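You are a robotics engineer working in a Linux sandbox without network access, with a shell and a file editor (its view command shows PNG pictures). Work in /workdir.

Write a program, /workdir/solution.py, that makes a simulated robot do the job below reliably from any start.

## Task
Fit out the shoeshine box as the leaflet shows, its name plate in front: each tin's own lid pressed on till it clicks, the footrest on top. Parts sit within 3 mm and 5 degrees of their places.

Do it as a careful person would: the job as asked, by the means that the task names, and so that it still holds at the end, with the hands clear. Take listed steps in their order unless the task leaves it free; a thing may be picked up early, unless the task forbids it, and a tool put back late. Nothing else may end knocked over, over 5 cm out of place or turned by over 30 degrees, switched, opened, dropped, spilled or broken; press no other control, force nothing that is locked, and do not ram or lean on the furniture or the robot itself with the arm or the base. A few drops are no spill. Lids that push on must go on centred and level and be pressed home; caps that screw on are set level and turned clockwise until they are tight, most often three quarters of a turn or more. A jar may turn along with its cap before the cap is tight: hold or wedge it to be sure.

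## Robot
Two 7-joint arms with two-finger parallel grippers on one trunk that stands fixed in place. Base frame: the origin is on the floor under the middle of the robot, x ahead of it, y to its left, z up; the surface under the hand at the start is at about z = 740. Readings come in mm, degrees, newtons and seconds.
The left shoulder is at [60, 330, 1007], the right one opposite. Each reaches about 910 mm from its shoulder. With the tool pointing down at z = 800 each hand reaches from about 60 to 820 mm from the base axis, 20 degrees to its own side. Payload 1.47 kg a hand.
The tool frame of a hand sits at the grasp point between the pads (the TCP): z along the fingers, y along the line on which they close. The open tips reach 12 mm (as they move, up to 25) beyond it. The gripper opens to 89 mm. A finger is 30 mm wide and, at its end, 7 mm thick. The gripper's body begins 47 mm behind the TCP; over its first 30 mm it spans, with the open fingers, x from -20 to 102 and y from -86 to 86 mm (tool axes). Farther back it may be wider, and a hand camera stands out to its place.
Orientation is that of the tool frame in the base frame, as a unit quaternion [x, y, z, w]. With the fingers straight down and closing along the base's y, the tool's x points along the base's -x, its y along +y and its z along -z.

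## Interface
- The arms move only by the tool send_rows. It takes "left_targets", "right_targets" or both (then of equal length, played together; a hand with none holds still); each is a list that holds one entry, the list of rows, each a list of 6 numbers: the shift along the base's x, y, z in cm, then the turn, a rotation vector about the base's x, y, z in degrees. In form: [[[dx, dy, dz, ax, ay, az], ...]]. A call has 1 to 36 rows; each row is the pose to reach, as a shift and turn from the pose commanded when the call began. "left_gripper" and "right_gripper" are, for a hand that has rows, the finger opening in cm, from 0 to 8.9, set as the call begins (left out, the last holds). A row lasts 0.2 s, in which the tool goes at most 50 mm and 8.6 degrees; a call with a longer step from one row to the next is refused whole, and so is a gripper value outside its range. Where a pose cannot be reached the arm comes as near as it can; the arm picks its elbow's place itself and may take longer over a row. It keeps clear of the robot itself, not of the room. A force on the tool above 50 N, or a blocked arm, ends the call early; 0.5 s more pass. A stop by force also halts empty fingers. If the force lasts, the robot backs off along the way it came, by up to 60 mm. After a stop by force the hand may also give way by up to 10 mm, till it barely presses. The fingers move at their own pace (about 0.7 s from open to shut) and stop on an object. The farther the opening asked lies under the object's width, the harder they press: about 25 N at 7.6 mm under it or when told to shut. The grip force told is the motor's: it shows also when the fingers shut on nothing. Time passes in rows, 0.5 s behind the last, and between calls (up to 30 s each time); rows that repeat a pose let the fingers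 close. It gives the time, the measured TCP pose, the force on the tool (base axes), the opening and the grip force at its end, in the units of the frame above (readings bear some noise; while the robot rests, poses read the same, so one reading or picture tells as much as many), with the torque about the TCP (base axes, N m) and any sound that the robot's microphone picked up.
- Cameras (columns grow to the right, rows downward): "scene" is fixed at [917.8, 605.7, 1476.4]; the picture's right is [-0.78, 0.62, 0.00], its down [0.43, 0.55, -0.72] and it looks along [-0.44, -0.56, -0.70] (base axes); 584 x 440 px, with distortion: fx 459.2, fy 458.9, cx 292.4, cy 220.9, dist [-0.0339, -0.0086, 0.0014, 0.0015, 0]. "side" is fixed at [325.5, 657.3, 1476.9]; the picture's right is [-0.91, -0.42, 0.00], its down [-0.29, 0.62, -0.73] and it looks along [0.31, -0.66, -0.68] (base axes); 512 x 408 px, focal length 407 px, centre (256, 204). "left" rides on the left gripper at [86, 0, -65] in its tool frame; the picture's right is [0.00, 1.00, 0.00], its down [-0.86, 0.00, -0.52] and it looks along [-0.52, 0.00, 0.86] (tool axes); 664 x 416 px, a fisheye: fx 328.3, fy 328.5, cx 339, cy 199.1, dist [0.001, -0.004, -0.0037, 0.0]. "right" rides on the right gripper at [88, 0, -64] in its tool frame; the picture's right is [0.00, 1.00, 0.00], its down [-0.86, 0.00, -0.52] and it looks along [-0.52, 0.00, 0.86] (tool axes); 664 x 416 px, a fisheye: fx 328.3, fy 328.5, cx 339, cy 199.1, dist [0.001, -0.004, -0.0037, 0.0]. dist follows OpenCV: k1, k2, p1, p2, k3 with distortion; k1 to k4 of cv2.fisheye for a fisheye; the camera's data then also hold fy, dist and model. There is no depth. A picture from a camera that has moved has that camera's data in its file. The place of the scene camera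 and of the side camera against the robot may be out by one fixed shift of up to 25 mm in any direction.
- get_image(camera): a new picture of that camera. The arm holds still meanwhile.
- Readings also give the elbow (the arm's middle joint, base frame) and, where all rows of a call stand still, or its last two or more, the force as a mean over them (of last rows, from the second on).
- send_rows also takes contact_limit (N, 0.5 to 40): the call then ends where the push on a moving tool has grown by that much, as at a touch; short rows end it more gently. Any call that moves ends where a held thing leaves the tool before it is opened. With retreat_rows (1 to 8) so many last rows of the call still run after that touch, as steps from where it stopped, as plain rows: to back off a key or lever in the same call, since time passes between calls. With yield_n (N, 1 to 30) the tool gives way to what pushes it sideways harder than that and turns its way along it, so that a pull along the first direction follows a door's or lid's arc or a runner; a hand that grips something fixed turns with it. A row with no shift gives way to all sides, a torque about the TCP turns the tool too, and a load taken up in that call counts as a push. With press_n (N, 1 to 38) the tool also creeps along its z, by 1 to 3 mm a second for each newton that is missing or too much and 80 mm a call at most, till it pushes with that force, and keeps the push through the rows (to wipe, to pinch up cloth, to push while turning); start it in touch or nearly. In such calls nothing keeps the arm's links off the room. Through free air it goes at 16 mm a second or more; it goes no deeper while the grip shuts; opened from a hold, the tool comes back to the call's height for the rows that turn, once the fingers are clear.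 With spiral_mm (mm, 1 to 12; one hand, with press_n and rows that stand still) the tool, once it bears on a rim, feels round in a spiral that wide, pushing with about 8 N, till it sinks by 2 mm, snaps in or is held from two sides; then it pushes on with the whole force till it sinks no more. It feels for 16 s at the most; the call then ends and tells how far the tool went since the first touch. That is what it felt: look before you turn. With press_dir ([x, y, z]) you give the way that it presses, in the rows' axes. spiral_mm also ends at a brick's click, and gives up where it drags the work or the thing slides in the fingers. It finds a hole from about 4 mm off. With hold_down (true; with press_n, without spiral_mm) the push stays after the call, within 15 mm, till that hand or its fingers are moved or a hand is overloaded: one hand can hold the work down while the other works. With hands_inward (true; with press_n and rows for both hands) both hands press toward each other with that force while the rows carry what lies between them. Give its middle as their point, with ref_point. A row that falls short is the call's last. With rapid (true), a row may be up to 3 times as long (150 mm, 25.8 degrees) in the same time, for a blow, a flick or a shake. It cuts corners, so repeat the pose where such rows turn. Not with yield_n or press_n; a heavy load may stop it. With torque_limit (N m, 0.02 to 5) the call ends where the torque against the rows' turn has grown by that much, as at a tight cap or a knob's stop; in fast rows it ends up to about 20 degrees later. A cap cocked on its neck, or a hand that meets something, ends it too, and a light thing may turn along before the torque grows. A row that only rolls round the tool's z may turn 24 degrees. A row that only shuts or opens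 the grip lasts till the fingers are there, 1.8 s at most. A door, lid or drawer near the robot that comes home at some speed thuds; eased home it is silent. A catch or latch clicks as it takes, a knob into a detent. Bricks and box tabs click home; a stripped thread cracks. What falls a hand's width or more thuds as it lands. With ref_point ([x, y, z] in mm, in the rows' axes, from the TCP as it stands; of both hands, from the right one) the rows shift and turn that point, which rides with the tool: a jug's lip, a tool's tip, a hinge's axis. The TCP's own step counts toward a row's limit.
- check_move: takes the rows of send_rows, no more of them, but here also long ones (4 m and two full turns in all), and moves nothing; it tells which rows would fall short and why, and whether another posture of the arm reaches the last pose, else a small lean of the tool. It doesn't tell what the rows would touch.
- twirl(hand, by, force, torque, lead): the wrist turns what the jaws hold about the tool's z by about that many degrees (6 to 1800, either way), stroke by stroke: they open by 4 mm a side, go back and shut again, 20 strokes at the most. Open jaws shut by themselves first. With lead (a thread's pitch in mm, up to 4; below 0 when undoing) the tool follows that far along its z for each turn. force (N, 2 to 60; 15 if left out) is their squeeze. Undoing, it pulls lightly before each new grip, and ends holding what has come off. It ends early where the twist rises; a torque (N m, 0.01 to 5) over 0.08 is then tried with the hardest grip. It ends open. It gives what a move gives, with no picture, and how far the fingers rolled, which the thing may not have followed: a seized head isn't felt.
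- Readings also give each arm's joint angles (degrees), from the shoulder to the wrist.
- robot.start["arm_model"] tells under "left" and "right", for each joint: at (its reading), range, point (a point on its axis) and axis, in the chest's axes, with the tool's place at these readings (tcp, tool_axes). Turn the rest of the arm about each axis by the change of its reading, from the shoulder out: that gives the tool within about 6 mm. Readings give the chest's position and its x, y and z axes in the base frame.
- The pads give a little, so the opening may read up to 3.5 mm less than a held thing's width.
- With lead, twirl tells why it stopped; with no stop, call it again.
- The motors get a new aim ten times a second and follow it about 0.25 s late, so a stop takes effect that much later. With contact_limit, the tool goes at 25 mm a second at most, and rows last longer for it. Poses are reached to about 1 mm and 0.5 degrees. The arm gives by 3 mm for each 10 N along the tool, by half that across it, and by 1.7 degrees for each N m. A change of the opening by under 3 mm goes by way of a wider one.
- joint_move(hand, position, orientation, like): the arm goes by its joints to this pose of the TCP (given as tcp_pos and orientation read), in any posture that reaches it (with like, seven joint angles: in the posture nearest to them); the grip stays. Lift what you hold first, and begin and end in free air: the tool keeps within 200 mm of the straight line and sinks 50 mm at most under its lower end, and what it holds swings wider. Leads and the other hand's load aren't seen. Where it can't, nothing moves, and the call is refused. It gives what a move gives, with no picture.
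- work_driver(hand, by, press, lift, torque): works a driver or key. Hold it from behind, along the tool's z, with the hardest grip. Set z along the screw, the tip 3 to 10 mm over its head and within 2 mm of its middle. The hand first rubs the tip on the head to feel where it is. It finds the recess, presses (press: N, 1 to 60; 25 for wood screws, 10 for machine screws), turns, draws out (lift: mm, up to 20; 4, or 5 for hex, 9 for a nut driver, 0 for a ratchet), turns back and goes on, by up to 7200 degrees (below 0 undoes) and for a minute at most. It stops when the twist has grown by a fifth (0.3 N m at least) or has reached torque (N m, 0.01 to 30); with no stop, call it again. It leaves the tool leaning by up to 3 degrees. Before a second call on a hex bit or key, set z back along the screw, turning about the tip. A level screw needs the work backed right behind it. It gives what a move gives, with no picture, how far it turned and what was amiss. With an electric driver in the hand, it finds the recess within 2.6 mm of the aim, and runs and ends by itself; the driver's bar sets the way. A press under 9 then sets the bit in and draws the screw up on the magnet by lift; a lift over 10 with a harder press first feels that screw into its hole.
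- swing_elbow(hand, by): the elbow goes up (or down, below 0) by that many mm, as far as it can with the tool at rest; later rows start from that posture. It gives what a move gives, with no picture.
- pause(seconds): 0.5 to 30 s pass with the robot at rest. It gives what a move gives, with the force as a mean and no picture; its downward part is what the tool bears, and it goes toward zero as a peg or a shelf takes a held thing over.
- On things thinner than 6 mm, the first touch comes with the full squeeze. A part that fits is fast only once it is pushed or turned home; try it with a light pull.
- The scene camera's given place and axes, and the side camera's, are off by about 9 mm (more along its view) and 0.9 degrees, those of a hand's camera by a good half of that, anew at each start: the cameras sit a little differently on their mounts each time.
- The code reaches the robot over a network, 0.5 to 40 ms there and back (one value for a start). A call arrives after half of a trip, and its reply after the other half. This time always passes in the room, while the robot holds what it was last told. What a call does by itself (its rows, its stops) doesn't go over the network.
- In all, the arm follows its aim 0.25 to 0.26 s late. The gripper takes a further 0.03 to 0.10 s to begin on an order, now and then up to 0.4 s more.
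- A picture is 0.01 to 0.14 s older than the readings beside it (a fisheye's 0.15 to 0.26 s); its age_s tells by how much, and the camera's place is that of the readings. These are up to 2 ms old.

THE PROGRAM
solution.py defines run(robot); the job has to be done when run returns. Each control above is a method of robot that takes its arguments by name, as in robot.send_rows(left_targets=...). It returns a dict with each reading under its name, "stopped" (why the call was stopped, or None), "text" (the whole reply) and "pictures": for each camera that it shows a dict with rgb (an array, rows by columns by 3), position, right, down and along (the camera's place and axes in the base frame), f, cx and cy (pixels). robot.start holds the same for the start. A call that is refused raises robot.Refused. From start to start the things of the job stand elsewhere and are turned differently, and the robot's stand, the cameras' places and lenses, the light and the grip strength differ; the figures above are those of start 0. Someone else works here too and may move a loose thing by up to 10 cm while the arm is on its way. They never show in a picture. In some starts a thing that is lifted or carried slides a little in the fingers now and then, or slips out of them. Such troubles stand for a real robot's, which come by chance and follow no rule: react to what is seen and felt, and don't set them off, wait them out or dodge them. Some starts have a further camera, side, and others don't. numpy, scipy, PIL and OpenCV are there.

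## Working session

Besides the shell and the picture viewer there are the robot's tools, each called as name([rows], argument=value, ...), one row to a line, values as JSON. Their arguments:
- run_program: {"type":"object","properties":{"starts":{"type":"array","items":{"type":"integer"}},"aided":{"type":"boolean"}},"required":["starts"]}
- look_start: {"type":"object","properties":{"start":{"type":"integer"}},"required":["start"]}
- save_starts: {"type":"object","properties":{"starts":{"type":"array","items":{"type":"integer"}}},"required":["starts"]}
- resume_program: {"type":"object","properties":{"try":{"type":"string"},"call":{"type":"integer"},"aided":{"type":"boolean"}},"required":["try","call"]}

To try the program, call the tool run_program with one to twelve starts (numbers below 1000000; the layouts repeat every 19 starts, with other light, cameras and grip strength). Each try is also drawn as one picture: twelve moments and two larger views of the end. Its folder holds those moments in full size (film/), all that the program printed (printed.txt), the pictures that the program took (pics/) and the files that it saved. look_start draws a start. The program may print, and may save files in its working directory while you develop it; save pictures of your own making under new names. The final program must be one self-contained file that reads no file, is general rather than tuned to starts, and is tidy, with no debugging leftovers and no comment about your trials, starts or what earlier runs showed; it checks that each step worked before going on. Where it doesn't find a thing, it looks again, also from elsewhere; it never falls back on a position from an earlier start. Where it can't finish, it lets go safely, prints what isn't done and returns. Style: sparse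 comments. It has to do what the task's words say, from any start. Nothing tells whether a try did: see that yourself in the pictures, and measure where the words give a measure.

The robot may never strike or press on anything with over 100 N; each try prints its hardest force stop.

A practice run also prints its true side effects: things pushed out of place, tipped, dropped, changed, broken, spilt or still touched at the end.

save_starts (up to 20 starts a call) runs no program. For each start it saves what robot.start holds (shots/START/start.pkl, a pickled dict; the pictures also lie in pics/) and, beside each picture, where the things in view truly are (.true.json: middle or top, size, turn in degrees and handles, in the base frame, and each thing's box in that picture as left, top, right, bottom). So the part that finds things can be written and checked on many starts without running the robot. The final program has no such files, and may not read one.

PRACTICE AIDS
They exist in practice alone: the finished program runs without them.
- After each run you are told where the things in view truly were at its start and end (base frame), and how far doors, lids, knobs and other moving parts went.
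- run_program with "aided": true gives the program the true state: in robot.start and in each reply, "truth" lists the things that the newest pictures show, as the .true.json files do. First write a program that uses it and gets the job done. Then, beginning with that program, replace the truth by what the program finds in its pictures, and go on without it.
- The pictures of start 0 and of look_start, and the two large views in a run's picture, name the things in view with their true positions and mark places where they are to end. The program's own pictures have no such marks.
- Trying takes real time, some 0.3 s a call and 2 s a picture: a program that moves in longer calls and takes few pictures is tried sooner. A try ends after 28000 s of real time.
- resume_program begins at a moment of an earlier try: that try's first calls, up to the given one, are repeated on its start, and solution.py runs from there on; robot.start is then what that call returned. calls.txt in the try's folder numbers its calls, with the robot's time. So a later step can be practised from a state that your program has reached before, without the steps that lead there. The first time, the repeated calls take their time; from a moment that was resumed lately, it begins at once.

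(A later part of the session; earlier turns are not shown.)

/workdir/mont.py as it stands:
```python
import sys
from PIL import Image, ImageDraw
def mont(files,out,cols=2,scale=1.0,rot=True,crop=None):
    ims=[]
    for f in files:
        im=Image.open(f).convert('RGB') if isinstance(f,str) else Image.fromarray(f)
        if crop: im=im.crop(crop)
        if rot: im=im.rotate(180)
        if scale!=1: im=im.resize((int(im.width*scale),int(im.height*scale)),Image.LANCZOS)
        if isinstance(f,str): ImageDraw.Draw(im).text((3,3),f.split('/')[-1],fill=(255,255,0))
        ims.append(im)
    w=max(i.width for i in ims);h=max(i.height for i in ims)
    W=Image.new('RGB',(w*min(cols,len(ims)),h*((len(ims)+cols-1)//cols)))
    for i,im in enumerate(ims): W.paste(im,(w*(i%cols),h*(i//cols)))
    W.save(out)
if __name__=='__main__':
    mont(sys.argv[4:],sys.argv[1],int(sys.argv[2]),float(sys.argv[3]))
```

View /workdir/v/a.png

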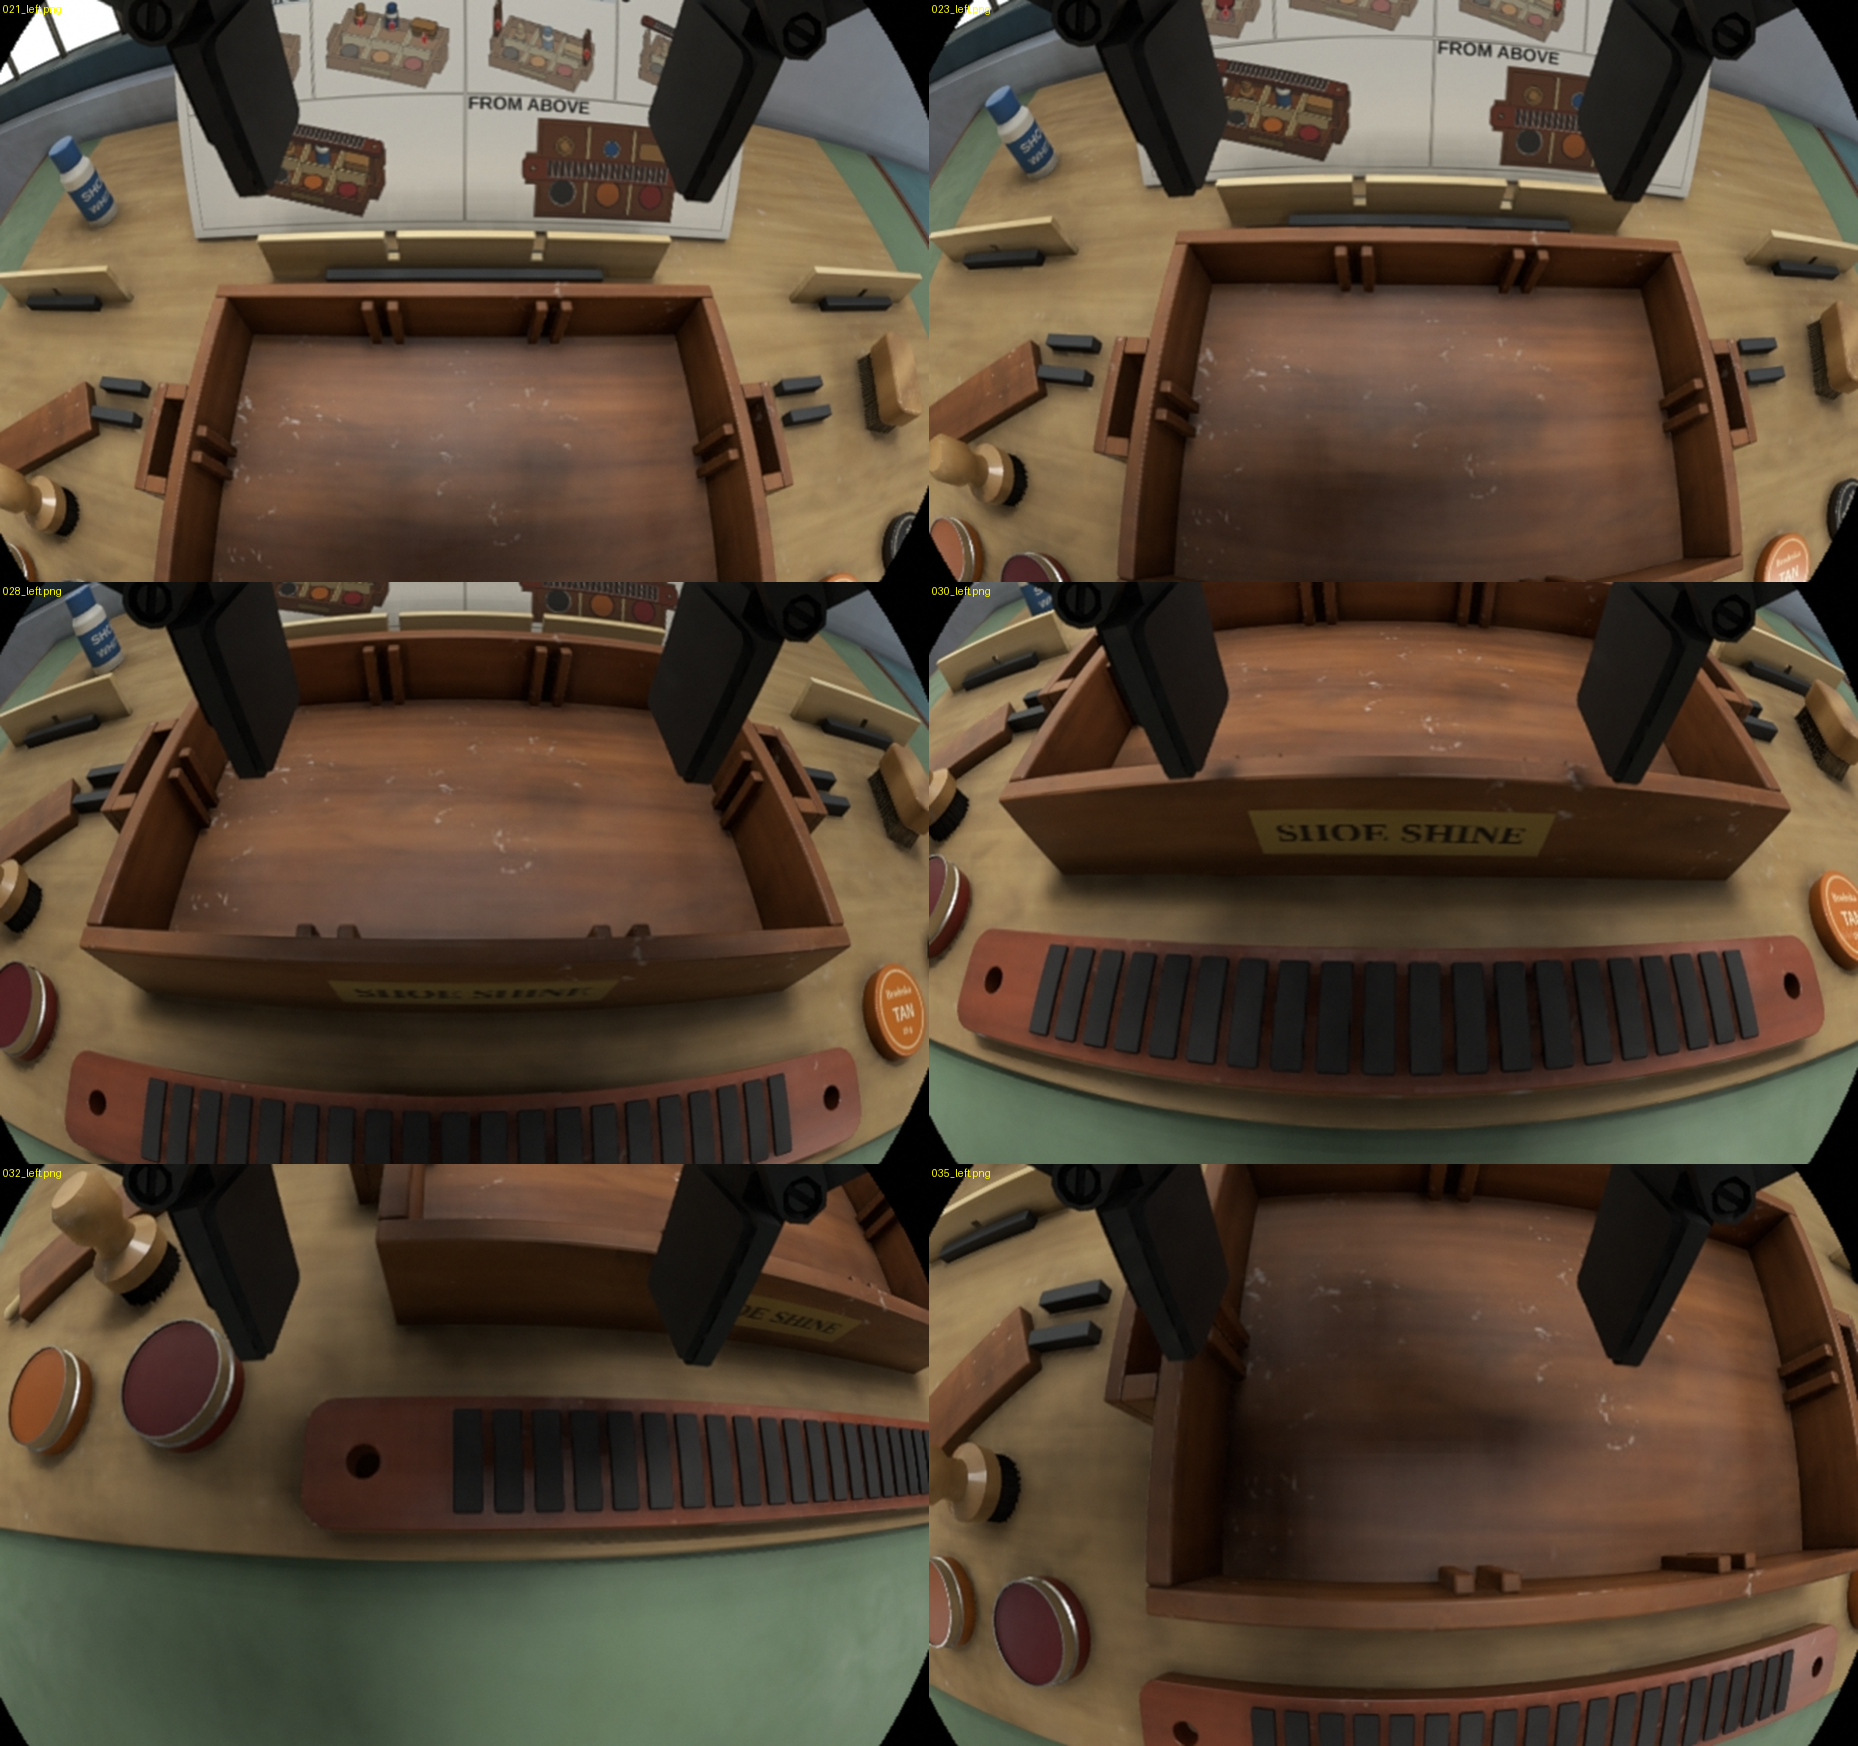

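View /workdir/runs/002_start0/film.png

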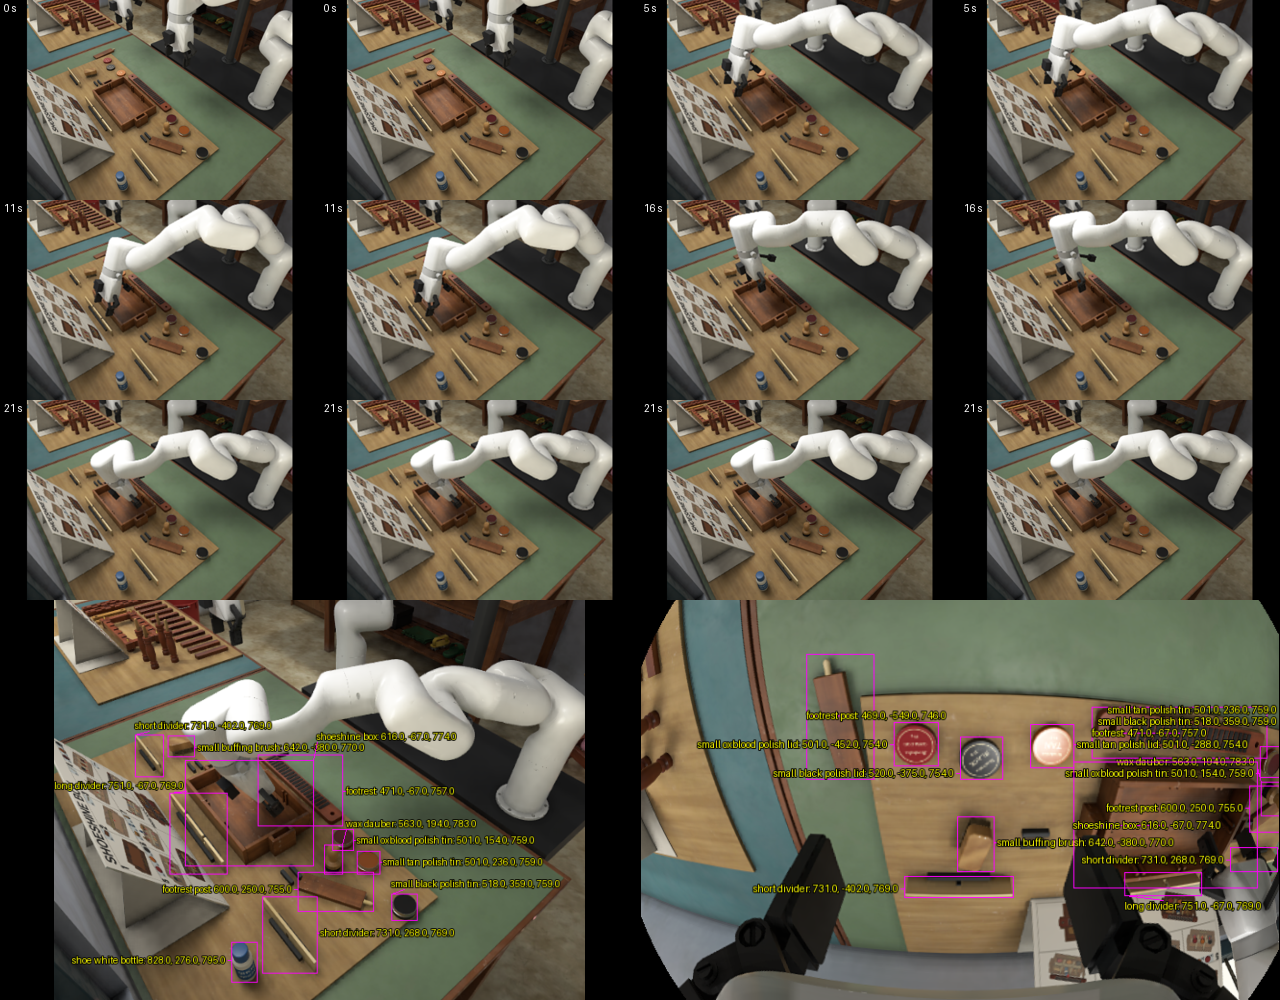

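```bash
cd /workdir; ls runs/002_start0/film; python3 - <<'E'
import pickle
for s in [0,1,5,9,12,17]:
    st=pickle.load(open(f'shots/{s}/start.pkl','rb'))
    for c in ['left','right']:
        p=st['pictures'][c]
        print(s,c,p['rgb'].shape,p['f'],p['cx'],p['cy'],p.get('model'),p.get('dist'),(p['position']-st[c+'_tcp_pos']).round(1),p['along'],p['right'])
E
```

```text
00_0s.png
01_0s.png
02_5s.png
03_5s.png
04_11s.png
05_11s.png
06_16s.png
07_16s.png
08_21s.png
09_21s.png
10_21s.png
11_21s.png
0 left (416, 664, 3) 328.3 339.0 199.1 fisheye [ 0.001  -0.004  -0.0037  0.    ] [-86.1   0.4  65.4] [ 0.5165  0.0012 -0.8562] [-1.8e-03  1.0e+00  3.0e-04]
0 right (416, 664, 3) 328.3 339.0 199.1 fisheye [ 0.001  -0.004  -0.0037  0.    ] [-88.4  -0.1  62.8] [ 0.5165  0.0014 -0.8563] [-1.9e-03  1.0e+00  5.0e-04]
1 left (416, 664, 3) 328.3 339.0 199.1 fisheye [ 0.001  -0.004  -0.0037  0.    ] [-85.9  -0.2  65.2] [ 0.5182 -0.0016 -0.8552] [-1.0e-04  1.0e+00 -1.9e-03]
1 right (416, 664, 3) 328.3 339.0 199.1 fisheye [ 0.001  -0.004  -0.0037  0.    ] [-86.6   0.2  64.1] [ 0.5174  0.     -0.8557] [-5.e-04  1.e+00 -3.e-04]
5 left (416, 664, 3) 328.3 339.0 199.1 fisheye [ 0.001  -0.004  -0.0037  0.    ] [-87.   -0.2  65.2] [ 0.517   0.0011 -0.8559] [-1.1e-03  1.0e+00  5.0e-04]
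5 right (416, 664, 3) 328.3 339.0 199.1 fisheye [ 0.001  -0.004  -0.0037  0.    ] [-86.2  -0.2  64.4] [ 0.5167  0.0009 -0.8562] [-1.8e-03  1.0e+00 -1.0e-04]
9 left (416, 664, 3) 328.3 339.0 199.1 fisheye [ 0.001  -0.004  -0.0037  0.    ] [-85.8  -0.8  65.2] [ 0.5183 -0.0011 -0.8552] [ 9.e-04  1.e+00 -8.e-04]
9 right (416, 664, 3) 328.3 339.0 199.1 fisheye [ 0.001  -0.004  -0.0037  0.    ] [-85.9   0.2  64.3] [ 0.5184 -0.0011 -0.8552] [ 8.e-04  1.e+00 -8.e-04]
12 left (416, 664, 3) 328.3 339.0 199.1 fisheye [ 0.001  -0.004  -0.0037  0.    ] [-86.4  -0.6  65.6] [ 5.160e-01  5.000e-04 -8.566e-01] [-3.e-04  1.e+00  3.e-04]
12 right (416, 664, 3) 328.3 339.0 199.1 fisheye [ 0.001  -0.004  -0.0037  0.    ] [-86.   -0.4  63.9] [ 5.155e-01  3.000e-04 -8.569e-01] [-0.e+00  1.e+00  3.e-04]
17 left (416, 664, 3) 328.3 339.0 199.1 fisheye [ 0.001  -0.004  -0.0037  0.    ] [-85.9  -0.1  65.5] [ 0.5161  0.0014 -0.8565] [-1.3e-03  1.0e+00  8.0e-04]
17 right (416, 664, 3) 328.3 339.0 199.1 fisheye [ 0.001  -0.004  -0.0037  0.    ] [-86.6   0.2  64.1] [ 0.5162  0.0012 -0.8565] [-1.4e-03  1.0e+00  6.0e-04]
```

```bash
mkdir -p /workdir/exp; cd /workdir; cat > exp/base.py <<'E'
import numpy as np, pickle, time
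from scipy.spatial.transform import Rotation as Rot
DOWN=np.diag([-1.,1,-1])
def rv(v): return Rot.from_rotvec(v,degrees=True).as_matrix()
def ori(yaw,tilt=(0,0)): return rv([tilt[0],tilt[1],0])@rv([0,0,yaw])@DOWN
def pitched(yaw,pitch):
    t=rv([0,0,yaw])@np.array([0,pitch,0.]); return yaw,t[:2]
def split(R,near):
    z=R[:,2]; ax=np.cross([0,0,-1],z); s=np.linalg.norm(ax)
    t=ax/max(s,1e-9)*np.degrees(np.arctan2(s,-z[2]))
    M=rv(t).T@R@DOWN
    yaw=np.degrees(np.arctan2(M[1,0],M[0,0]))
    return near+(yaw-near+180)%360-180,t[:2]
class Bot:
    def __init__(s,robot):
        s.robot=robot; s.r=robot.start; s.shots=[]; s.yaw={'left':0,'right':0}; s.log=[]
    def pose(s,h): return np.array(s.r[h+'_tcp_pos'],float),Rot.from_quat(s.r[h+'_orientation']).as_matrix()
    def send(s,h,rows,**kw):
        s.r=s.robot.send_rows(**{h+'_targets':[[[float(x) for x in r] for r in rows]]},**kw); return s.r
    def go(s,h,p,yaw,tilt=(0,0),hold=2,step=35,quiet=False,**kw):
        p=np.array(p,float); tilt=np.array(tilt,float)
        p0,R0=s.pose(h); y0,t0=split(R0,s.yaw[h])
        n=int(max(np.linalg.norm(p-p0)/step,(abs(yaw-y0)+np.linalg.norm(tilt-t0))/8,0))+1
        P=[(p0+(p-p0)*k/n,ori(y0+(yaw-y0)*k/n,t0+(tilt-t0)*k/n)) for k in range(1,n+1)]
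        P+=[P[-1]]*hold
        pb,Rb=p0,R0
        for i in range(0,len(P),36):
            rows=[[*((q-pb)/10),*Rot.from_matrix(R@Rb.T).as_rotvec(degrees=True)] for q,R in P[i:i+36]]
            r=s.send(h,rows,**kw); pb,Rb=P[i:i+36][-1]
            if r['stopped']: break
        s.yaw[h]=yaw
        q,R=s.pose(h)
        if not quiet: print(h,p.round(1),round(yaw,1),tilt.round(1),'err',(q-p).round(1),Rot.from_matrix(R@ori(yaw,tilt).T).as_rotvec(degrees=True).round(2),r['stopped'],r[h+'_joint angles'],r[h+'_ft_force'],r[h+'_gripper_width'],extra(r))
        return r
    def pic(s,h,tag=''):
        r=s.robot.get_image(camera=h); p=dict(r['pictures'][h]); p['hand']=h; p['tag']=tag
        if h in s.yaw: p['tcp']=s.pose(h); p['width']=s.r[h+'_gripper_width']
        p['truth']=r.get('truth')
        s.shots.append(p); return p
    def look(s,h,at,dist,yaw,pitch,tag='',**kw):
        y,t=pitched(yaw,pitch); R=ori(y,t)
        p=np.array(at,float)-R@np.array([-.52,0,.856])*dist-R@np.array([86,0,-65])
        s.go(h,p,y,t,**kw); return s.pic(h,tag)
    def save(s): pickle.dump(s.shots,open('shots.pkl','wb'))
def extra(r):
    return [l for l in r['text'].split('\n') if not any(k in l for k in ('clock','tcp_pos','orientation','ft_force','_moment','gripper_width','grip_force','joint angles','_elbow','chest','joints allow'))]
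E
cat > exp/e2.py <<'E'
def run(robot):
    b=Bot(robot)
    for h,sg in (('left',1),('right',-1)):
        yb=-67
        b.go(h,[430,sg*330,1040],sg*60)
    for h,sg in (('left',1),('right',-1)):
        for at,d,yaw,pitch in [((450,350),380,60,10),((450,100),380,90,0),((620,100),380,135,10),((650,100),360,180,30),((450,100),380,180,0),((450,350),380,180,15),((700,350),360,180,30),((620,200),380,240,10),((600,0),380,270,0),((700,0),330,270,-10),((600,0),250,180,25),((600,140),220,180,30),((600,140),200,230,20)]:
            b.look(h,[at[0],yb+sg*at[1],750],d,sg*yaw,pitch,'survey')
        if h=='left':
            for at,d,yaw,pitch in [((563,194,785),170,200,0),((563,194,785),170,260,-20),((501,236,760),150,180,10),((501,154,760),150,100,0),((545,283,755),150,180,20),((545,283,755),150,250,0),((828,276,795),200,40,-20),((731,268,770),170,20,-20),((731,268,770),170,100,0)]:
                b.go(h,b.pose(h)[0]*[1,1,0]+[0,0,930],b.yaw[h],quiet=True)
                y,t=pitched(yaw,pitch); R=ori(y,t)
                p=np.array(at,float)-R@np.array([-.52,0,.856])*d-R@np.array([86,0,-65])
                b.go(h,[p[0],p[1],930],y,t,quiet=True)
                b.look(h,at,d,yaw,pitch,'part')
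        else:
            for at,d,yaw,pitch in [((642,-380,775),170,-180,20),((642,-380,775),170,-270,-15),((642,-380,775),170,-100,-15),((501,-288,755),150,-180,10),((501,-452,755),150,-180,-10),((400,-545,748),150,-180,20)]:
                b.go(h,b.pose(h)[0]*[1,1,0]+[0,0,930],b.yaw[h],quiet=True)
                y,t=pitched(yaw,pitch); R=ori(y,t)
                p=np.array(at,float)-R@np.array([-.52,0,.856])*d-R@np.array([86,0,-65])
                b.go(h,[p[0],p[1],930],y,t,quiet=True)
                b.look(h,at,d,yaw,pitch,'part')
        b.go(h,b.pose(h)[0]*[1,1,0]+[0,0,950],b.yaw[h],quiet=True)
        b.go(h,[400,sg*400,1000],sg*180)
        for k in range(3): b.go(h,[400,sg*400,1000],sg*180)
        for k in range(4): b.go(h,[400+0.4*k,sg*400,1000],sg*180+0.2*k)
        for w in (8.9,6,4,2,0):
            b.go(h,[400,sg*400,1000],sg*180,hold=5,**{h+'_gripper':w}); b.pic(h,'finger')
        b.go(h,[400,sg*400,1000],sg*180,hold=5,**{h+'_gripper':8.9})
    h='right'
    b.go(h,[600,-200,1000],-60); 
    for p,yaw,pitch in [((740,-130,930),0,-25),((760,-140,900),0,-25),((780,-150,960),0,-40),((790,-150,1020),0,-40),((770,-30,1020),0,-40)]:
        b.go(h,p,*pitched(yaw,pitch)); b.pic(h,'leaflet')
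    print(robot.check_move(right_targets=[[[30,0,0,0,0,0]]])['text'])
    print(robot.check_move(right_targets=[[[-20,0,0,0,40,0],[-20,0,0,0,0,150]]])['text'])
    b.save()
E
cat exp/base.py exp/e2.py > solution.py
```

```text
(no output)
```

run_program(starts=[0])

```text
start 0: the program ran to its end; ended at 227 s after 167 calls; force stops 0; side effects: none; picture: runs/003_start0/film.png
truly, at the start (base frame, mm): long divider middle [751.0, -67.0, 769.0], turned -90.0 degrees; short divider middle [731.0, 268.0, 769.0], turned -90.0 degrees; footrest post middle [600.0, 250.0, 755.0], turned -149.0 degrees; short divider middle [731.0, -402.0, 769.0], turned -90.0 degrees; footrest post middle [469.0, -549.0, 746.0], turned -85.0 degrees; footrest middle [471.0, -67.0, 757.0], turned -90.0 degrees; small black polish tin middle [518.0, 359.0, 759.0], turned 172.0 degrees; small tan polish tin middle [501.0, 236.0, 759.0], turned -90.0 degrees; small oxblood polish tin middle [501.0, 154.0, 759.0], turned -90.0 degrees; wax dauber middle [563.0, 194.0, 783.0], turned -38.0 degrees; shoe white bottle middle [828.0, 276.0, 795.0], turned 84.0 degrees; small buffing brush middle [642.0, -380.0, 770.0], turned -17.0 degrees; small black polish lid middle [520.0, -375.0, 754.0], turned -50.0 degrees; small tan polish lid middle [501.0, -288.0, 754.0], turned -90.0 degrees; small oxblood polish lid middle [501.0, -452.0, 754.0], turned -90.0 degrees; shoeshine box middle [616.0, -67.0, 774.0], turned -90.0 degrees
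truly, at the end (base frame, mm): long divider middle [751.0, -67.0, 769.0], turned -90.0 degrees; short divider middle [731.0, 268.0, 769.0], turned -90.0 degrees; footrest post middle [600.0, 250.0, 755.0], turned -149.0 degrees; short divider middle [731.0, -402.0, 769.0], turned -90.0 degrees; footrest post middle [404.0, -588.0, 746.0], turned -85.0 degrees; footrest middle [471.0, -67.0, 757.0], turned -90.0 degrees; small black polish tin middle [518.0, 359.0, 759.0], turned 172.0 degrees; small tan polish tin middle [501.0, 236.0, 759.0], turned -90.0 degrees; small oxblood polish tin middle [501.0, 154.0, 759.0], turned -90.0 degrees; wax dauber middle [563.0, 194.0, 783.0], turned -38.0 degrees; shoe white bottle middle [828.0, 276.0, 795.0], turned 84.0 degrees; small buffing brush middle [642.0, -380.0, 770.0], turned -17.0 degrees; small black polish lid middle [520.0, -375.0, 754.0], turned -50.0 degrees; small tan polish lid middle [501.0, -288.0, 754.0], turned -90.0 degrees; small oxblood polish lid middle [501.0, -452.0, 754.0], turned -90.0 degrees; leaflet middle [882.0, -67.0, 882.0], turned -90.0 degrees
right [ 400. -400. 1000.] -180 [0. 0.] err [-0.1  0.  -0.5] [-0.23 -0.    0.34] None [39.7, -35.4, -41.7, 134.6, -23.7, 74.7, 10.1] [0.1, 0.4, 0.1] 20.0 ['left_mean force: [0.08, 0.1, 0.17]', 'right_mean force: [0.12, -0.11, -0.38]']
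right [ 400. -400. 1000.] -180 [0. 0.] err [0.2 0.  0.6] [ 0.11  0.46 -0.23] None [39.8, -35.0, -41.8, 134.1, -23.2, 75.1, 10.1] [-0.4, 0.3, 0.3] 0.0 ['left_mean force: [-0.05, 0.14, -0.03]', 'right_mean force: [-0.22, -0.13, 0.14]']
right [ 400. -400. 1000.] -180 [0. 0.] err [ 0.5  0.3 -0.5] [ 0.11 -0.11  0.23] None [39.6, -35.4, -41.7, 134.6, -23.5, 74.5, 10.0] [0.8, 0.4, 1.0] 88.7 ['left_mean force: [0.15, 0.11, -0.05]', 'right_mean force: [-0.15, 0.14, 0.12]']
right [ 600. -200. 1000.] -60 [0. 0.] err [-0.1 -0.1 -1.2] [0.31 0.08 0.16] None [58.8, 24.6, -56.3, 91.2, 21.3, 75.6, -120.6] [-0.9, 1.2, 0.7] 88.7 ['left_mean force: [0.16, 0.12, 0.14]', 'right_mean force: [0.11, -0.07, 0.24]']
right [ 740. -130.  930.] 0 [  0. -25.] err [0.2 0.8 2.2] [ 0.14  0.04 -0.09] None [44.7, 37.9, -34.8, 85.6, 19.6, 38.9, -172.4] [-0.4, 0.1, -0.1] 88.7 ['left_mean force: [-0.55, 0.11, 0.2]', 'right_mean force: [0.19, 0.16, 0.1]']
right [ 760. -140.  900.] 0 [  0. -25.] err [-0.2  0.5 -0.7] [0.11 0.04 0.02] None [36.2, 41.2, -26.0, 82.7, 15.1, 35.7, -170.7] [0.0, -0.7, 0.2] 88.7 ['left_mean force: [-0.03, -0.09, 0.19]', 'right_mean force: [0.22, 0.08, -0.07]']
right [ 780. -150.  960.] 0 [  0. -40.] err [-2.8 -1.4  1.6] [ 0.15 -0.13 -0.07] None [34.2, 33.4, -22.9, 92.1, 0.7, 18.1, -161.3] [0.7, -0.1, -0.4] 88.7 ['left_mean force: [0.1, -0.27, -0.23]', 'right_mean force: [0.18, 0.08, 0.24]']
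right [ 790. -150. 1020.] 0 [  0. -40.] err [ 1.6  0.3 -2.6] [ 0.04 -0.13 -0.11] None [32.0, 32.7, -21.5, 83.1, 0.3, 27.2, -162.4] [-0.3, 0.0, 0.9] 88.7 ['left_mean force: [0.01, 0.14, -0.1]', 'right_mean force: [-0.18, 0.14, 0.3]']
right [ 770.  -30. 1020.] 0 [  0. -40.] err [ 1.  -0.3  1.5] [ 0.04 -0.13 -0.11] None [43.3, 38.9, -25.5, 73.0, -3.5, 34.6, -149.5] [0.4, 0.1, -0.8] 88.7 ['left_mean force: [0.14, 0.02, 0.0]', 'right_mean force: [-0.19, 0.47, 0.0]']
right hand would fall short: row 1 (row 1: the arm is stretched; short by 231.0 mm and 0.0 degrees; no clear posture reaches the last pose from here)
right hand would fall short: row 2 (row 2: joint 7 at its end (1 is at the shoulder); short by 1.0 mm and 87.0 degrees; no clear posture reaches the last pose from here; it does with the tool turned by [10.0, -6.0, -10.0] degrees about the base axes)
```

```bash
cd /workdir; sed -e "s/\['left_mean.*//" runs/003_start0/printed.txt | head -48 | cut -c1-170
```

```text
left [ 430.  330. 1040.] 60 [0. 0.] err [0.5 2.2 0.6] [-0.36 -0.07 -0.25] None [10.2, -21.5, -9.0, 125.9, -3.1, 75.3, -117.6] [-0.4, 0.4, 0.0] 88.9 
right [ 430. -330. 1040.] -60 [0. 0.] err [ 0.3 -0.1 -0.2] [-0.02 -0.26 -0.1 ] None [47.9, -28.7, -38.6, 125.5, -17.9, 78.1, -103.3] [0.3, 0.0, 0.9] 88.9 
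left [ 417.6  227.  1025.7] 60 [-8.7  5. ] err [-0.7 -1.4  0.4] [0.58 0.28 0.09] None [15.8, -18.0, -4.3, 125.1, 7.8, 76.4, -110.2] [-0.1, -1.1, 0.3] 88.9 
left [ 450.   -78.6 1010.3] 90 [0. 0.] err [ 1.  -0.7 -1.1] [ 0.16 -0.32  0.  ] None [32.6, 18.2, 16.7, 87.5, -5.7, 74.9, -40.0] [0.2, 0.4, 0.0] 88.9 
left [ 665.8  -12.8 1025.7] 135 [-7.1 -7.1] err [-0.3 -1.7  0.5] [-0.02 -0.18 -0.09] None [25.6, 42.0, 6.3, 50.0, -1.8, 78.3, -15.0] [-0.7, -0.3, -0.3] 88.9 
left [ 616.1   33.  1011.2] 180 [ -0. -30.] err [-0.8  1.3 -0.8] [-0.22  0.09 -0.06] None [38.0, 12.5, -6.8, 104.3, -21.6, 39.3, 45.6] [0.3, 1.6, 0.8] 88.9 
left [ 561.6   33.  1010.3] 180 [0. 0.] err [ 0.9 -0.1  0.4] [ 0.11 -0.11  0.23] None [32.3, 21.5, -2.1, 81.7, 0.7, 76.7, 30.4] [-0.6, 0.0, -0.3] 88.9 
left [ 490.4  283.  1030.3] 180 [ -0. -15.] err [-0.9  1.2 -1.2] [ 0.13  0.07 -0.1 ] None [23.0, -20.8, -14.2, 131.3, -9.1, 54.5, 13.3] [0.1, 0.3, 0.4] 88.9 
left [ 666.1  283.  1011.2] 180 [ -0. -30.] err [-0.4 -0.7  1. ] [-0.08 -0.27 -0.14] None [21.4, 6.3, -16.9, 114.2, -1.1, 29.7, 5.7] [-0.3, -0.7, -0.5] 88.9 
left [ 652.4  189.  1025.7] 240 [ 8.7 -5. ] err [ 1.1 -0.4  0.4] [-0.09  0.    0.13] None [31.0, 26.3, -19.3, 74.9, -1.2, 77.3, 74.1] [0.5, 0.5, -0.2] 88.9 
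left [ 600.    44.6 1010.3] 270 [0. 0.] err [-1.4 -0.2 -2.4] [0.   0.16 0.16] None [40.2, 28.8, -17.6, 72.6, 8.5, 79.9, 113.3] [-0.1, -0.6, -0.5] 88.9 
left [700.   55.1 949.3] 270 [-10.   0.] err [ 1.2 -0.5  0.6] [ 0.02  0.07 -0.09] None [26.1, 49.9, -13.0, 48.2, 19.8, 80.1, 104.8] [-0.6, 0.2, 0.0] 88.9 
left [576.9 -67.  903.6] 180 [ -0. -25.] err [-0.5  0.2  1.6] [-0.31  0.04 -0.19] None [51.9, 26.7, -12.5, 99.4, -17.6, 36.6, 54.1] [-0.9, 0.9, 0.3] 88.9 
left [562.9  73.  871. ] 180 [ -0. -30.] err [ 0.5 -0.9  0.9] [-0.08  0.09 -0.14] None [50.3, 14.2, -22.8, 127.1, -33.4, 15.8, 59.6] [0.0, 1.0, 0.0] 88.9 
left [587.5  58.1 856. ] 230 [ 15.3 -12.9] err [-1.   2.5 -0.6] [0.4  0.34 0.2 ] None [52.3, 30.6, -22.3, 99.3, -11.5, 50.6, 90.3] [0.1, -0.2, 0.4] 88.9 
left [565.3 194.8 865.5] 200 [0. 0.] err [ 1.4 -0.4 -0.4] [0.   0.   0.15] None [28.5, 17.5, -14.5, 112.8, 5.6, 50.3, 31.1] [0.9, 0.2, -0.5] 88.9 
left [568.2 223.3 859.8] 260 [-19.7   3.5] err [-0.6  0.7  0.4] [-0.03  0.11 -0.15] None [24.4, 19.6, -21.7, 112.3, 33.0, 56.6, 63.3] [-2.0, 0.1, 0.4] 88.9 
left [482.1 236.  821. ] 180 [ -0. -10.] err [-1.1  2.2 -1.8] [ 0.01  0.13 -0.11] None [35.4, 2.8, -22.5, 145.0, -3.1, 22.8, 15.8] [-0.2, -0.9, 0.6] 88.9 
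left [499.6 161.9 823.4] 100 [0. 0.] err [-0.9 -0.4 -0.5] [ 0.18 -0.15  0.14] None [42.9, 13.3, -22.1, 127.7, 7.5, 40.1, -64.2] [-0.2, -0.4, -1.1] 88.9 
left [515.8 283.  811.8] 180 [ -0. -20.] err [-1.   1.7  0.5] [ 0.45 -0.15  0.08] None [27.7, 6.4, -21.5, 148.2, -3.7, 6.0, 10.3] [0.5, -0.1, -0.7] 88.9 
left [542.3 275.5 818.4] 250 [0. 0.] err [ 0.6  1.5 -0.7] [ 0.03  0.16 -0.36] None [24.5, 16.5, -18.6, 123.8, 7.9, 41.0, 70.4] [-1.3, -0.1, -0.3] 88.9 
left [787.2 241.8 888.6] 40 [ 12.9 -15.3] err [-0.  -0.2 -0.2] [-0.32  0.02  0.1 ] None [7.2, 49.6, 6.7, 61.4, -23.9, 58.4, -118.2] [0.4, 0.3, 0.2] 88.9 
left [703.  257.8 844.8] 20 [  6.8 -18.8] err [-1.8  1.8 -0.9] [ 0.04 -0.01  0.37] None [-5.4, 32.0, 15.4, 100.8, -31.6, 34.0, -129.0] [-0.8, 0.3, -0.1] 88.9 
left [731.4 265.6 850.5] 100 [0. 0.] err [-0.3 -0.6 -0.8] [ 0.09 -0.07 -0.02] None [0.2, 48.6, 8.9, 65.4, -7.4, 66.5, -71.0] [0.0, -0.3, -0.4] 88.9 
left [ 400.  400. 1000.] 180 [0. 0.] err [-0.1 -0.2  0.2] [0.   0.34 0.46] None [-10.9, -24.9, -0.6, 135.5, -0.3, 69.7, -10.9] [-1.0, -0.1, -0.7] 88.9 
left [ 400.  400. 1000.] 180 [0. 0.] err [0.4 0.2 0. ] [ 0.11 -0.34 -0.11] None [-10.8, -25.4, -0.8, 136.0, -0.3, 69.0, -11.5] [0.5, -0.7, 0.1] 88.9 
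left [ 400.  400. 1000.] 180 [0. 0.] err [ 0.3 -0.6 -0.1] [ 0.    0.   -0.11] None [-10.7, -25.0, -0.6, 135.6, -0.3, 69.4, -11.3] [0.9, 0.4, -0.7] 88.9 
left [ 400.  400. 1000.] 180 [0. 0.] err [ 0.3 -0.6  0. ] [ 0.    0.   -0.11] None [-10.7, -25.0, -0.7, 135.6, -0.3, 69.4, -11.3] [-0.6, 0.0, -0.9] 88.9 
left [ 400.  400. 1000.] 180.0 [0. 0.] err [-0.3 -0.2  0.1] [ 0.    0.   -0.11] None [-10.8, -25.2, -0.7, 135.7, -0.3, 69.5, -11.4] [-0.7, 0.5, -0.2] 88.9 
left [ 400.4  400.  1000. ] 180.2 [0. 0.] err [0.  0.5 0.2] [0.   0.   0.14] None [-10.9, -25.0, -0.7, 135.6, -0.3, 69.4, -11.0] [-0.2, -0.5, -0.9] 88.9 
left [ 400.8  400.  1000. ] 180.4 [0. 0.] err [ 0.3 -0.1  0. ] [ 0.    0.   -0.06] None [-10.9, -24.9, -0.6, 135.5, -0.3, 69.4, -10.9] [0.1, -0.4, 0.5] 88.9 
left [ 401.2  400.  1000. ] 180.6 [0. 0.] err [0.5 0.9 0.1] [0.   0.   0.32] None [-11.0, -24.7, -0.6, 135.3, -0.3, 69.4, -10.5] [-0.1, 0.4, 0.0] 88.9 
left [ 400.  400. 1000.] 180 [0. 0.] err [-0.3 -0.3  0.1] [ 0.    0.   -0.11] None [-10.8, -25.2, -0.7, 135.7, -0.3, 69.5, -11.4] [-0.2, 0.7, -0.3] 88.9 
left [ 400.  400. 1000.] 180 [0. 0.] err [-0.3 -0.4  0.1] [ 0.    0.   -0.11] None [-10.8, -25.2, -0.7, 135.7, -0.3, 69.5, -11.4] [1.3, 0.0, 0.4] 59.7 
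left [ 400.  400. 1000.] 180 [0. 0.] err [-0.3 -0.4  0.1] [ 0.    0.   -0.11] None [-10.7, -25.2, -0.7, 135.7, -0.3, 69.5, -11.4] [0.5, -0.3, -0.6] 40.1 
left [ 400.  400. 1000.] 180 [0. 0.] err [-0.1 -0.1  0.1] [0.   0.   0.34] None [-10.8, -25.1, -0.7, 135.7, -0.3, 69.5, -11.0] [1.0, 0.1, 0.1] 20.1 
left [ 400.  400. 1000.] 180 [0. 0.] err [ 0.  -0.1  0.1] [ 0.    0.   -0.11] None [-10.7, -25.1, -0.7, 135.7, -0.3, 69.5, -11.4] [-0.3, 0.3, -0.8] 0.1 
left [ 400.  400. 1000.] 180 [0. 0.] err [-0.3 -0.1 -0.7] [ 0.    0.11 -0.11] None [-10.7, -25.1, -0.8, 135.7, -0.3, 69.4, -11.4] [0.7, 0.4, 0.6] 88.8 
right [ 417.6 -361.  1025.7] -60 [8.7 5. ] err [ 0.1 -0.8  0.3] [-0.03  0.08  0.03] None [47.9, -28.9, -47.4, 124.3, -12.0, 80.9, -112.5] [0.3, 0.8, -0.2] 88.9 
right [ 450.   -55.4 1010.3] -90 [0. 0.] err [-3.3  1.8 -1.6] [-0.    0.16  0.16] None [56.1, -0.3, -20.6, 110.3, -0.1, 70.0, -54.6] [0.4, -0.1, 1.0] 88.9 
right [ 665.8 -121.2 1025.7] -135 [ 7.1 -7.1] err [ 3.5 -2.4  1. ] [0.3  0.06 0.01] None [38.5, 29.8, -30.9, 73.1, 21.4, 73.0, -37.8] [-0.1, -0.3, -0.4] 88.9 
right [ 616.1 -167.  1011.2] -180 [  0. -30.] err [-1.8  1.4 -0.5] [-0.22 -0.02 -0.06] None [62.9, 2.1, -44.7, 119.0, -14.9, 31.9, 29.2] [-0.2, -0.2, 0.2] 88.9 
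right [ 561.6 -167.  1010.3] -180 [0. 0.] err [ 0.2 -0.2  1.5] [ 0.11  0.   -0.23] None [59.8, 13.6, -47.0, 97.5, 10.5, 73.4, 10.8] [0.2, -0.1, 0.2] 88.9 
right [ 490.4 -417.  1030.3] -180 [  0. -15.] err [ 0.7  0.8 -1.5] [-0.13 -0.06  0.1 ] None [45.8, -30.6, -49.4, 129.0, -26.4, 58.7, 8.8] [-0.5, 0.3, 0.8] 88.9 
right [ 666.1 -417.  1011.2] -180 [  0. -30.] err [ 0.8 -0.3  1.6] [ 0.14  0.09 -0.08] None [108.9, -16.8, -113.7, 111.7, -19.5, 32.7, 4.0] [-0.1, -0.5, 0.2] 88.9 
right [ 652.4 -323.  1025.7] -240 [-8.7 -5. ] err [-1.3  0.6 -0.1] [-0.08 -0.02  0.12] None [147.6, -25.4, -132.2, 83.5, -28.9, 77.1, 78.0] [-0.2, -0.1, 0.0] 88.9 
right [ 600.  -178.6 1010.3] -270 [0. 0.] err [-0.3 -0.3 -0.5] [-0.16  0.32  0.08] None [155.7, -23.6, -129.9, 88.0, -18.3, 77.3, 117.5] [-0.2, 0.6, -0.3] 88.9 
right [ 700.  -189.1  949.3] -270 [10.  0.] err [ 0.1  0.5 -0.7] [-0.02 -0.06 -0.25] None [162.1, -45.3, -134.6, 67.6, -21.6, 74.8, 112.2] [0.3, 0.5, 0.2] 88.9 
```

```bash
cd /workdir; cat > cam.py <<'E'
import numpy as np, cv2, pickle
from scipy.spatial.transform import Rotation as Rot
from scipy.optimize import least_squares
def rv(v): return Rot.from_rotvec(v,degrees=True).as_matrix()
class View:
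    def __init__(s,p,fix=np.zeros(6)):
        s.p=p; s.rgb=p['rgb']; s.hand=p.get('hand')
        A=np.array([p['right'],p['down'],p['along']],float).T
        u,_,vt=np.linalg.svd(A); s.R0=u@vt; s.c0=np.array(p['position'],float)
        s.f=np.array([p['f'],p.get('fy',p['f'])]); s.pp=np.array([p['cx'],p['cy']]); s.k=np.array(p['dist'],float)
        s.set(fix)
    def set(s,fix):
        s.c=s.c0+s.R0@fix[:3]; s.R=s.R0@rv(fix[3:6])
    def proj(s,X):
        q=(np.asarray(X,float)-s.c)@s.R
        r=np.hypot(q[...,0],q[...,1])+1e-9; t=np.arctan2(r,q[...,2]); t2=t*t
        d=t*(1+t2*(s.k[0]+t2*(s.k[1]+t2*(s.k[2]+t2*s.k[3]))))
        d=np.where(t>1.45,9,d)
        return q[...,:2]*(d/r)[...,None]*s.f+s.pp
    def ray(s,uv):
        m=(np.asarray(uv,float)-s.pp)/s.f; d=np.hypot(m[...,0],m[...,1])+1e-9; t=d.copy()
        for _ in range(6):
            t2=t*t; t=d/(1+t2*(s.k[0]+t2*(s.k[1]+t2*(s.k[2]+t2*s.k[3]))))
        return np.concatenate([m*(np.sin(t)/d)[...,None],np.cos(t)[...,None]],-1)@s.R.T
    def hit(s,uv,z):
        d=s.ray(uv); return s.c+d*((z-s.c[2])/d[...,2])[...,None]
    def plane(s,o,eu,ev,nu,nv,img=None,interp=cv2.INTER_CUBIC):
        X=np.array(o,float)+np.arange(nu)[None,:,None]*np.array(eu,float)+np.arange(nv)[:,None,None]*np.array(ev,float)
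        m=s.proj(X).astype(np.float32)
        return cv2.remap(s.rgb if img is None else img,m[...,0],m[...,1],interp)
E
python3 - <<'E'
import pickle
from mont import mont
S=pickle.load(open('runs/003_start0/shots.pkl','rb'))
print([(i,p['hand'][0],p['tag']) for i,p in enumerate(S)])
mont([p['rgb'] for p in S[:12]],'v/a.png',3,0.8,rot=False)
E
```

```text
[(0, 'l', 'survey'), (1, 'l', 'survey'), (2, 'l', 'survey'), (3, 'l', 'survey'), (4, 'l', 'survey'), (5, 'l', 'survey'), (6, 'l', 'survey'), (7, 'l', 'survey'), (8, 'l', 'survey'), (9, 'l', 'survey'), (10, 'l', 'survey'), (11, 'l', 'survey'), (12, 'l', 'survey'), (13, 'l', 'part'), (14, 'l', 'part'), (15, 'l', 'part'), (16, 'l', 'part'), (17, 'l', 'part'), (18, 'l', 'part'), (19, 'l', 'part'), (20, 'l', 'part'), (21, 'l', 'part'), (22, 'l', 'finger'), (23, 'l', 'finger'), (24, 'l', 'finger'), (25, 'l', 'finger'), (26, 'l', 'finger'), (27, 'r', 'survey'), (28, 'r', 'survey'), (29, 'r', 'survey'), (30, 'r', 'survey'), (31, 'r', 'survey'), (32, 'r', 'survey'), (33, 'r', 'survey'), (34, 'r', 'survey'), (35, 'r', 'survey'), (36, 'r', 'survey'), (37, 'r', 'survey'), (38, 'r', 'survey'), (39, 'r', 'survey'), (40, 'r', 'part'), (41, 'r', 'part'), (42, 'r', 'part'), (43, 'r', 'part'), (44, 'r', 'part'), (45, 'r', 'part'), (46, 'r', 'finger'), (47, 'r', 'finger'), (48, 'r', 'finger'), (49, 'r', 'finger'), (50, 'r', 'finger'), (51, 'r', 'leaflet'), (52, 'r', 'leaflet'), (53, 'r', 'leaflet'), (54, 'r', 'leaflet'), (55, 'r', 'leaflet')]
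```

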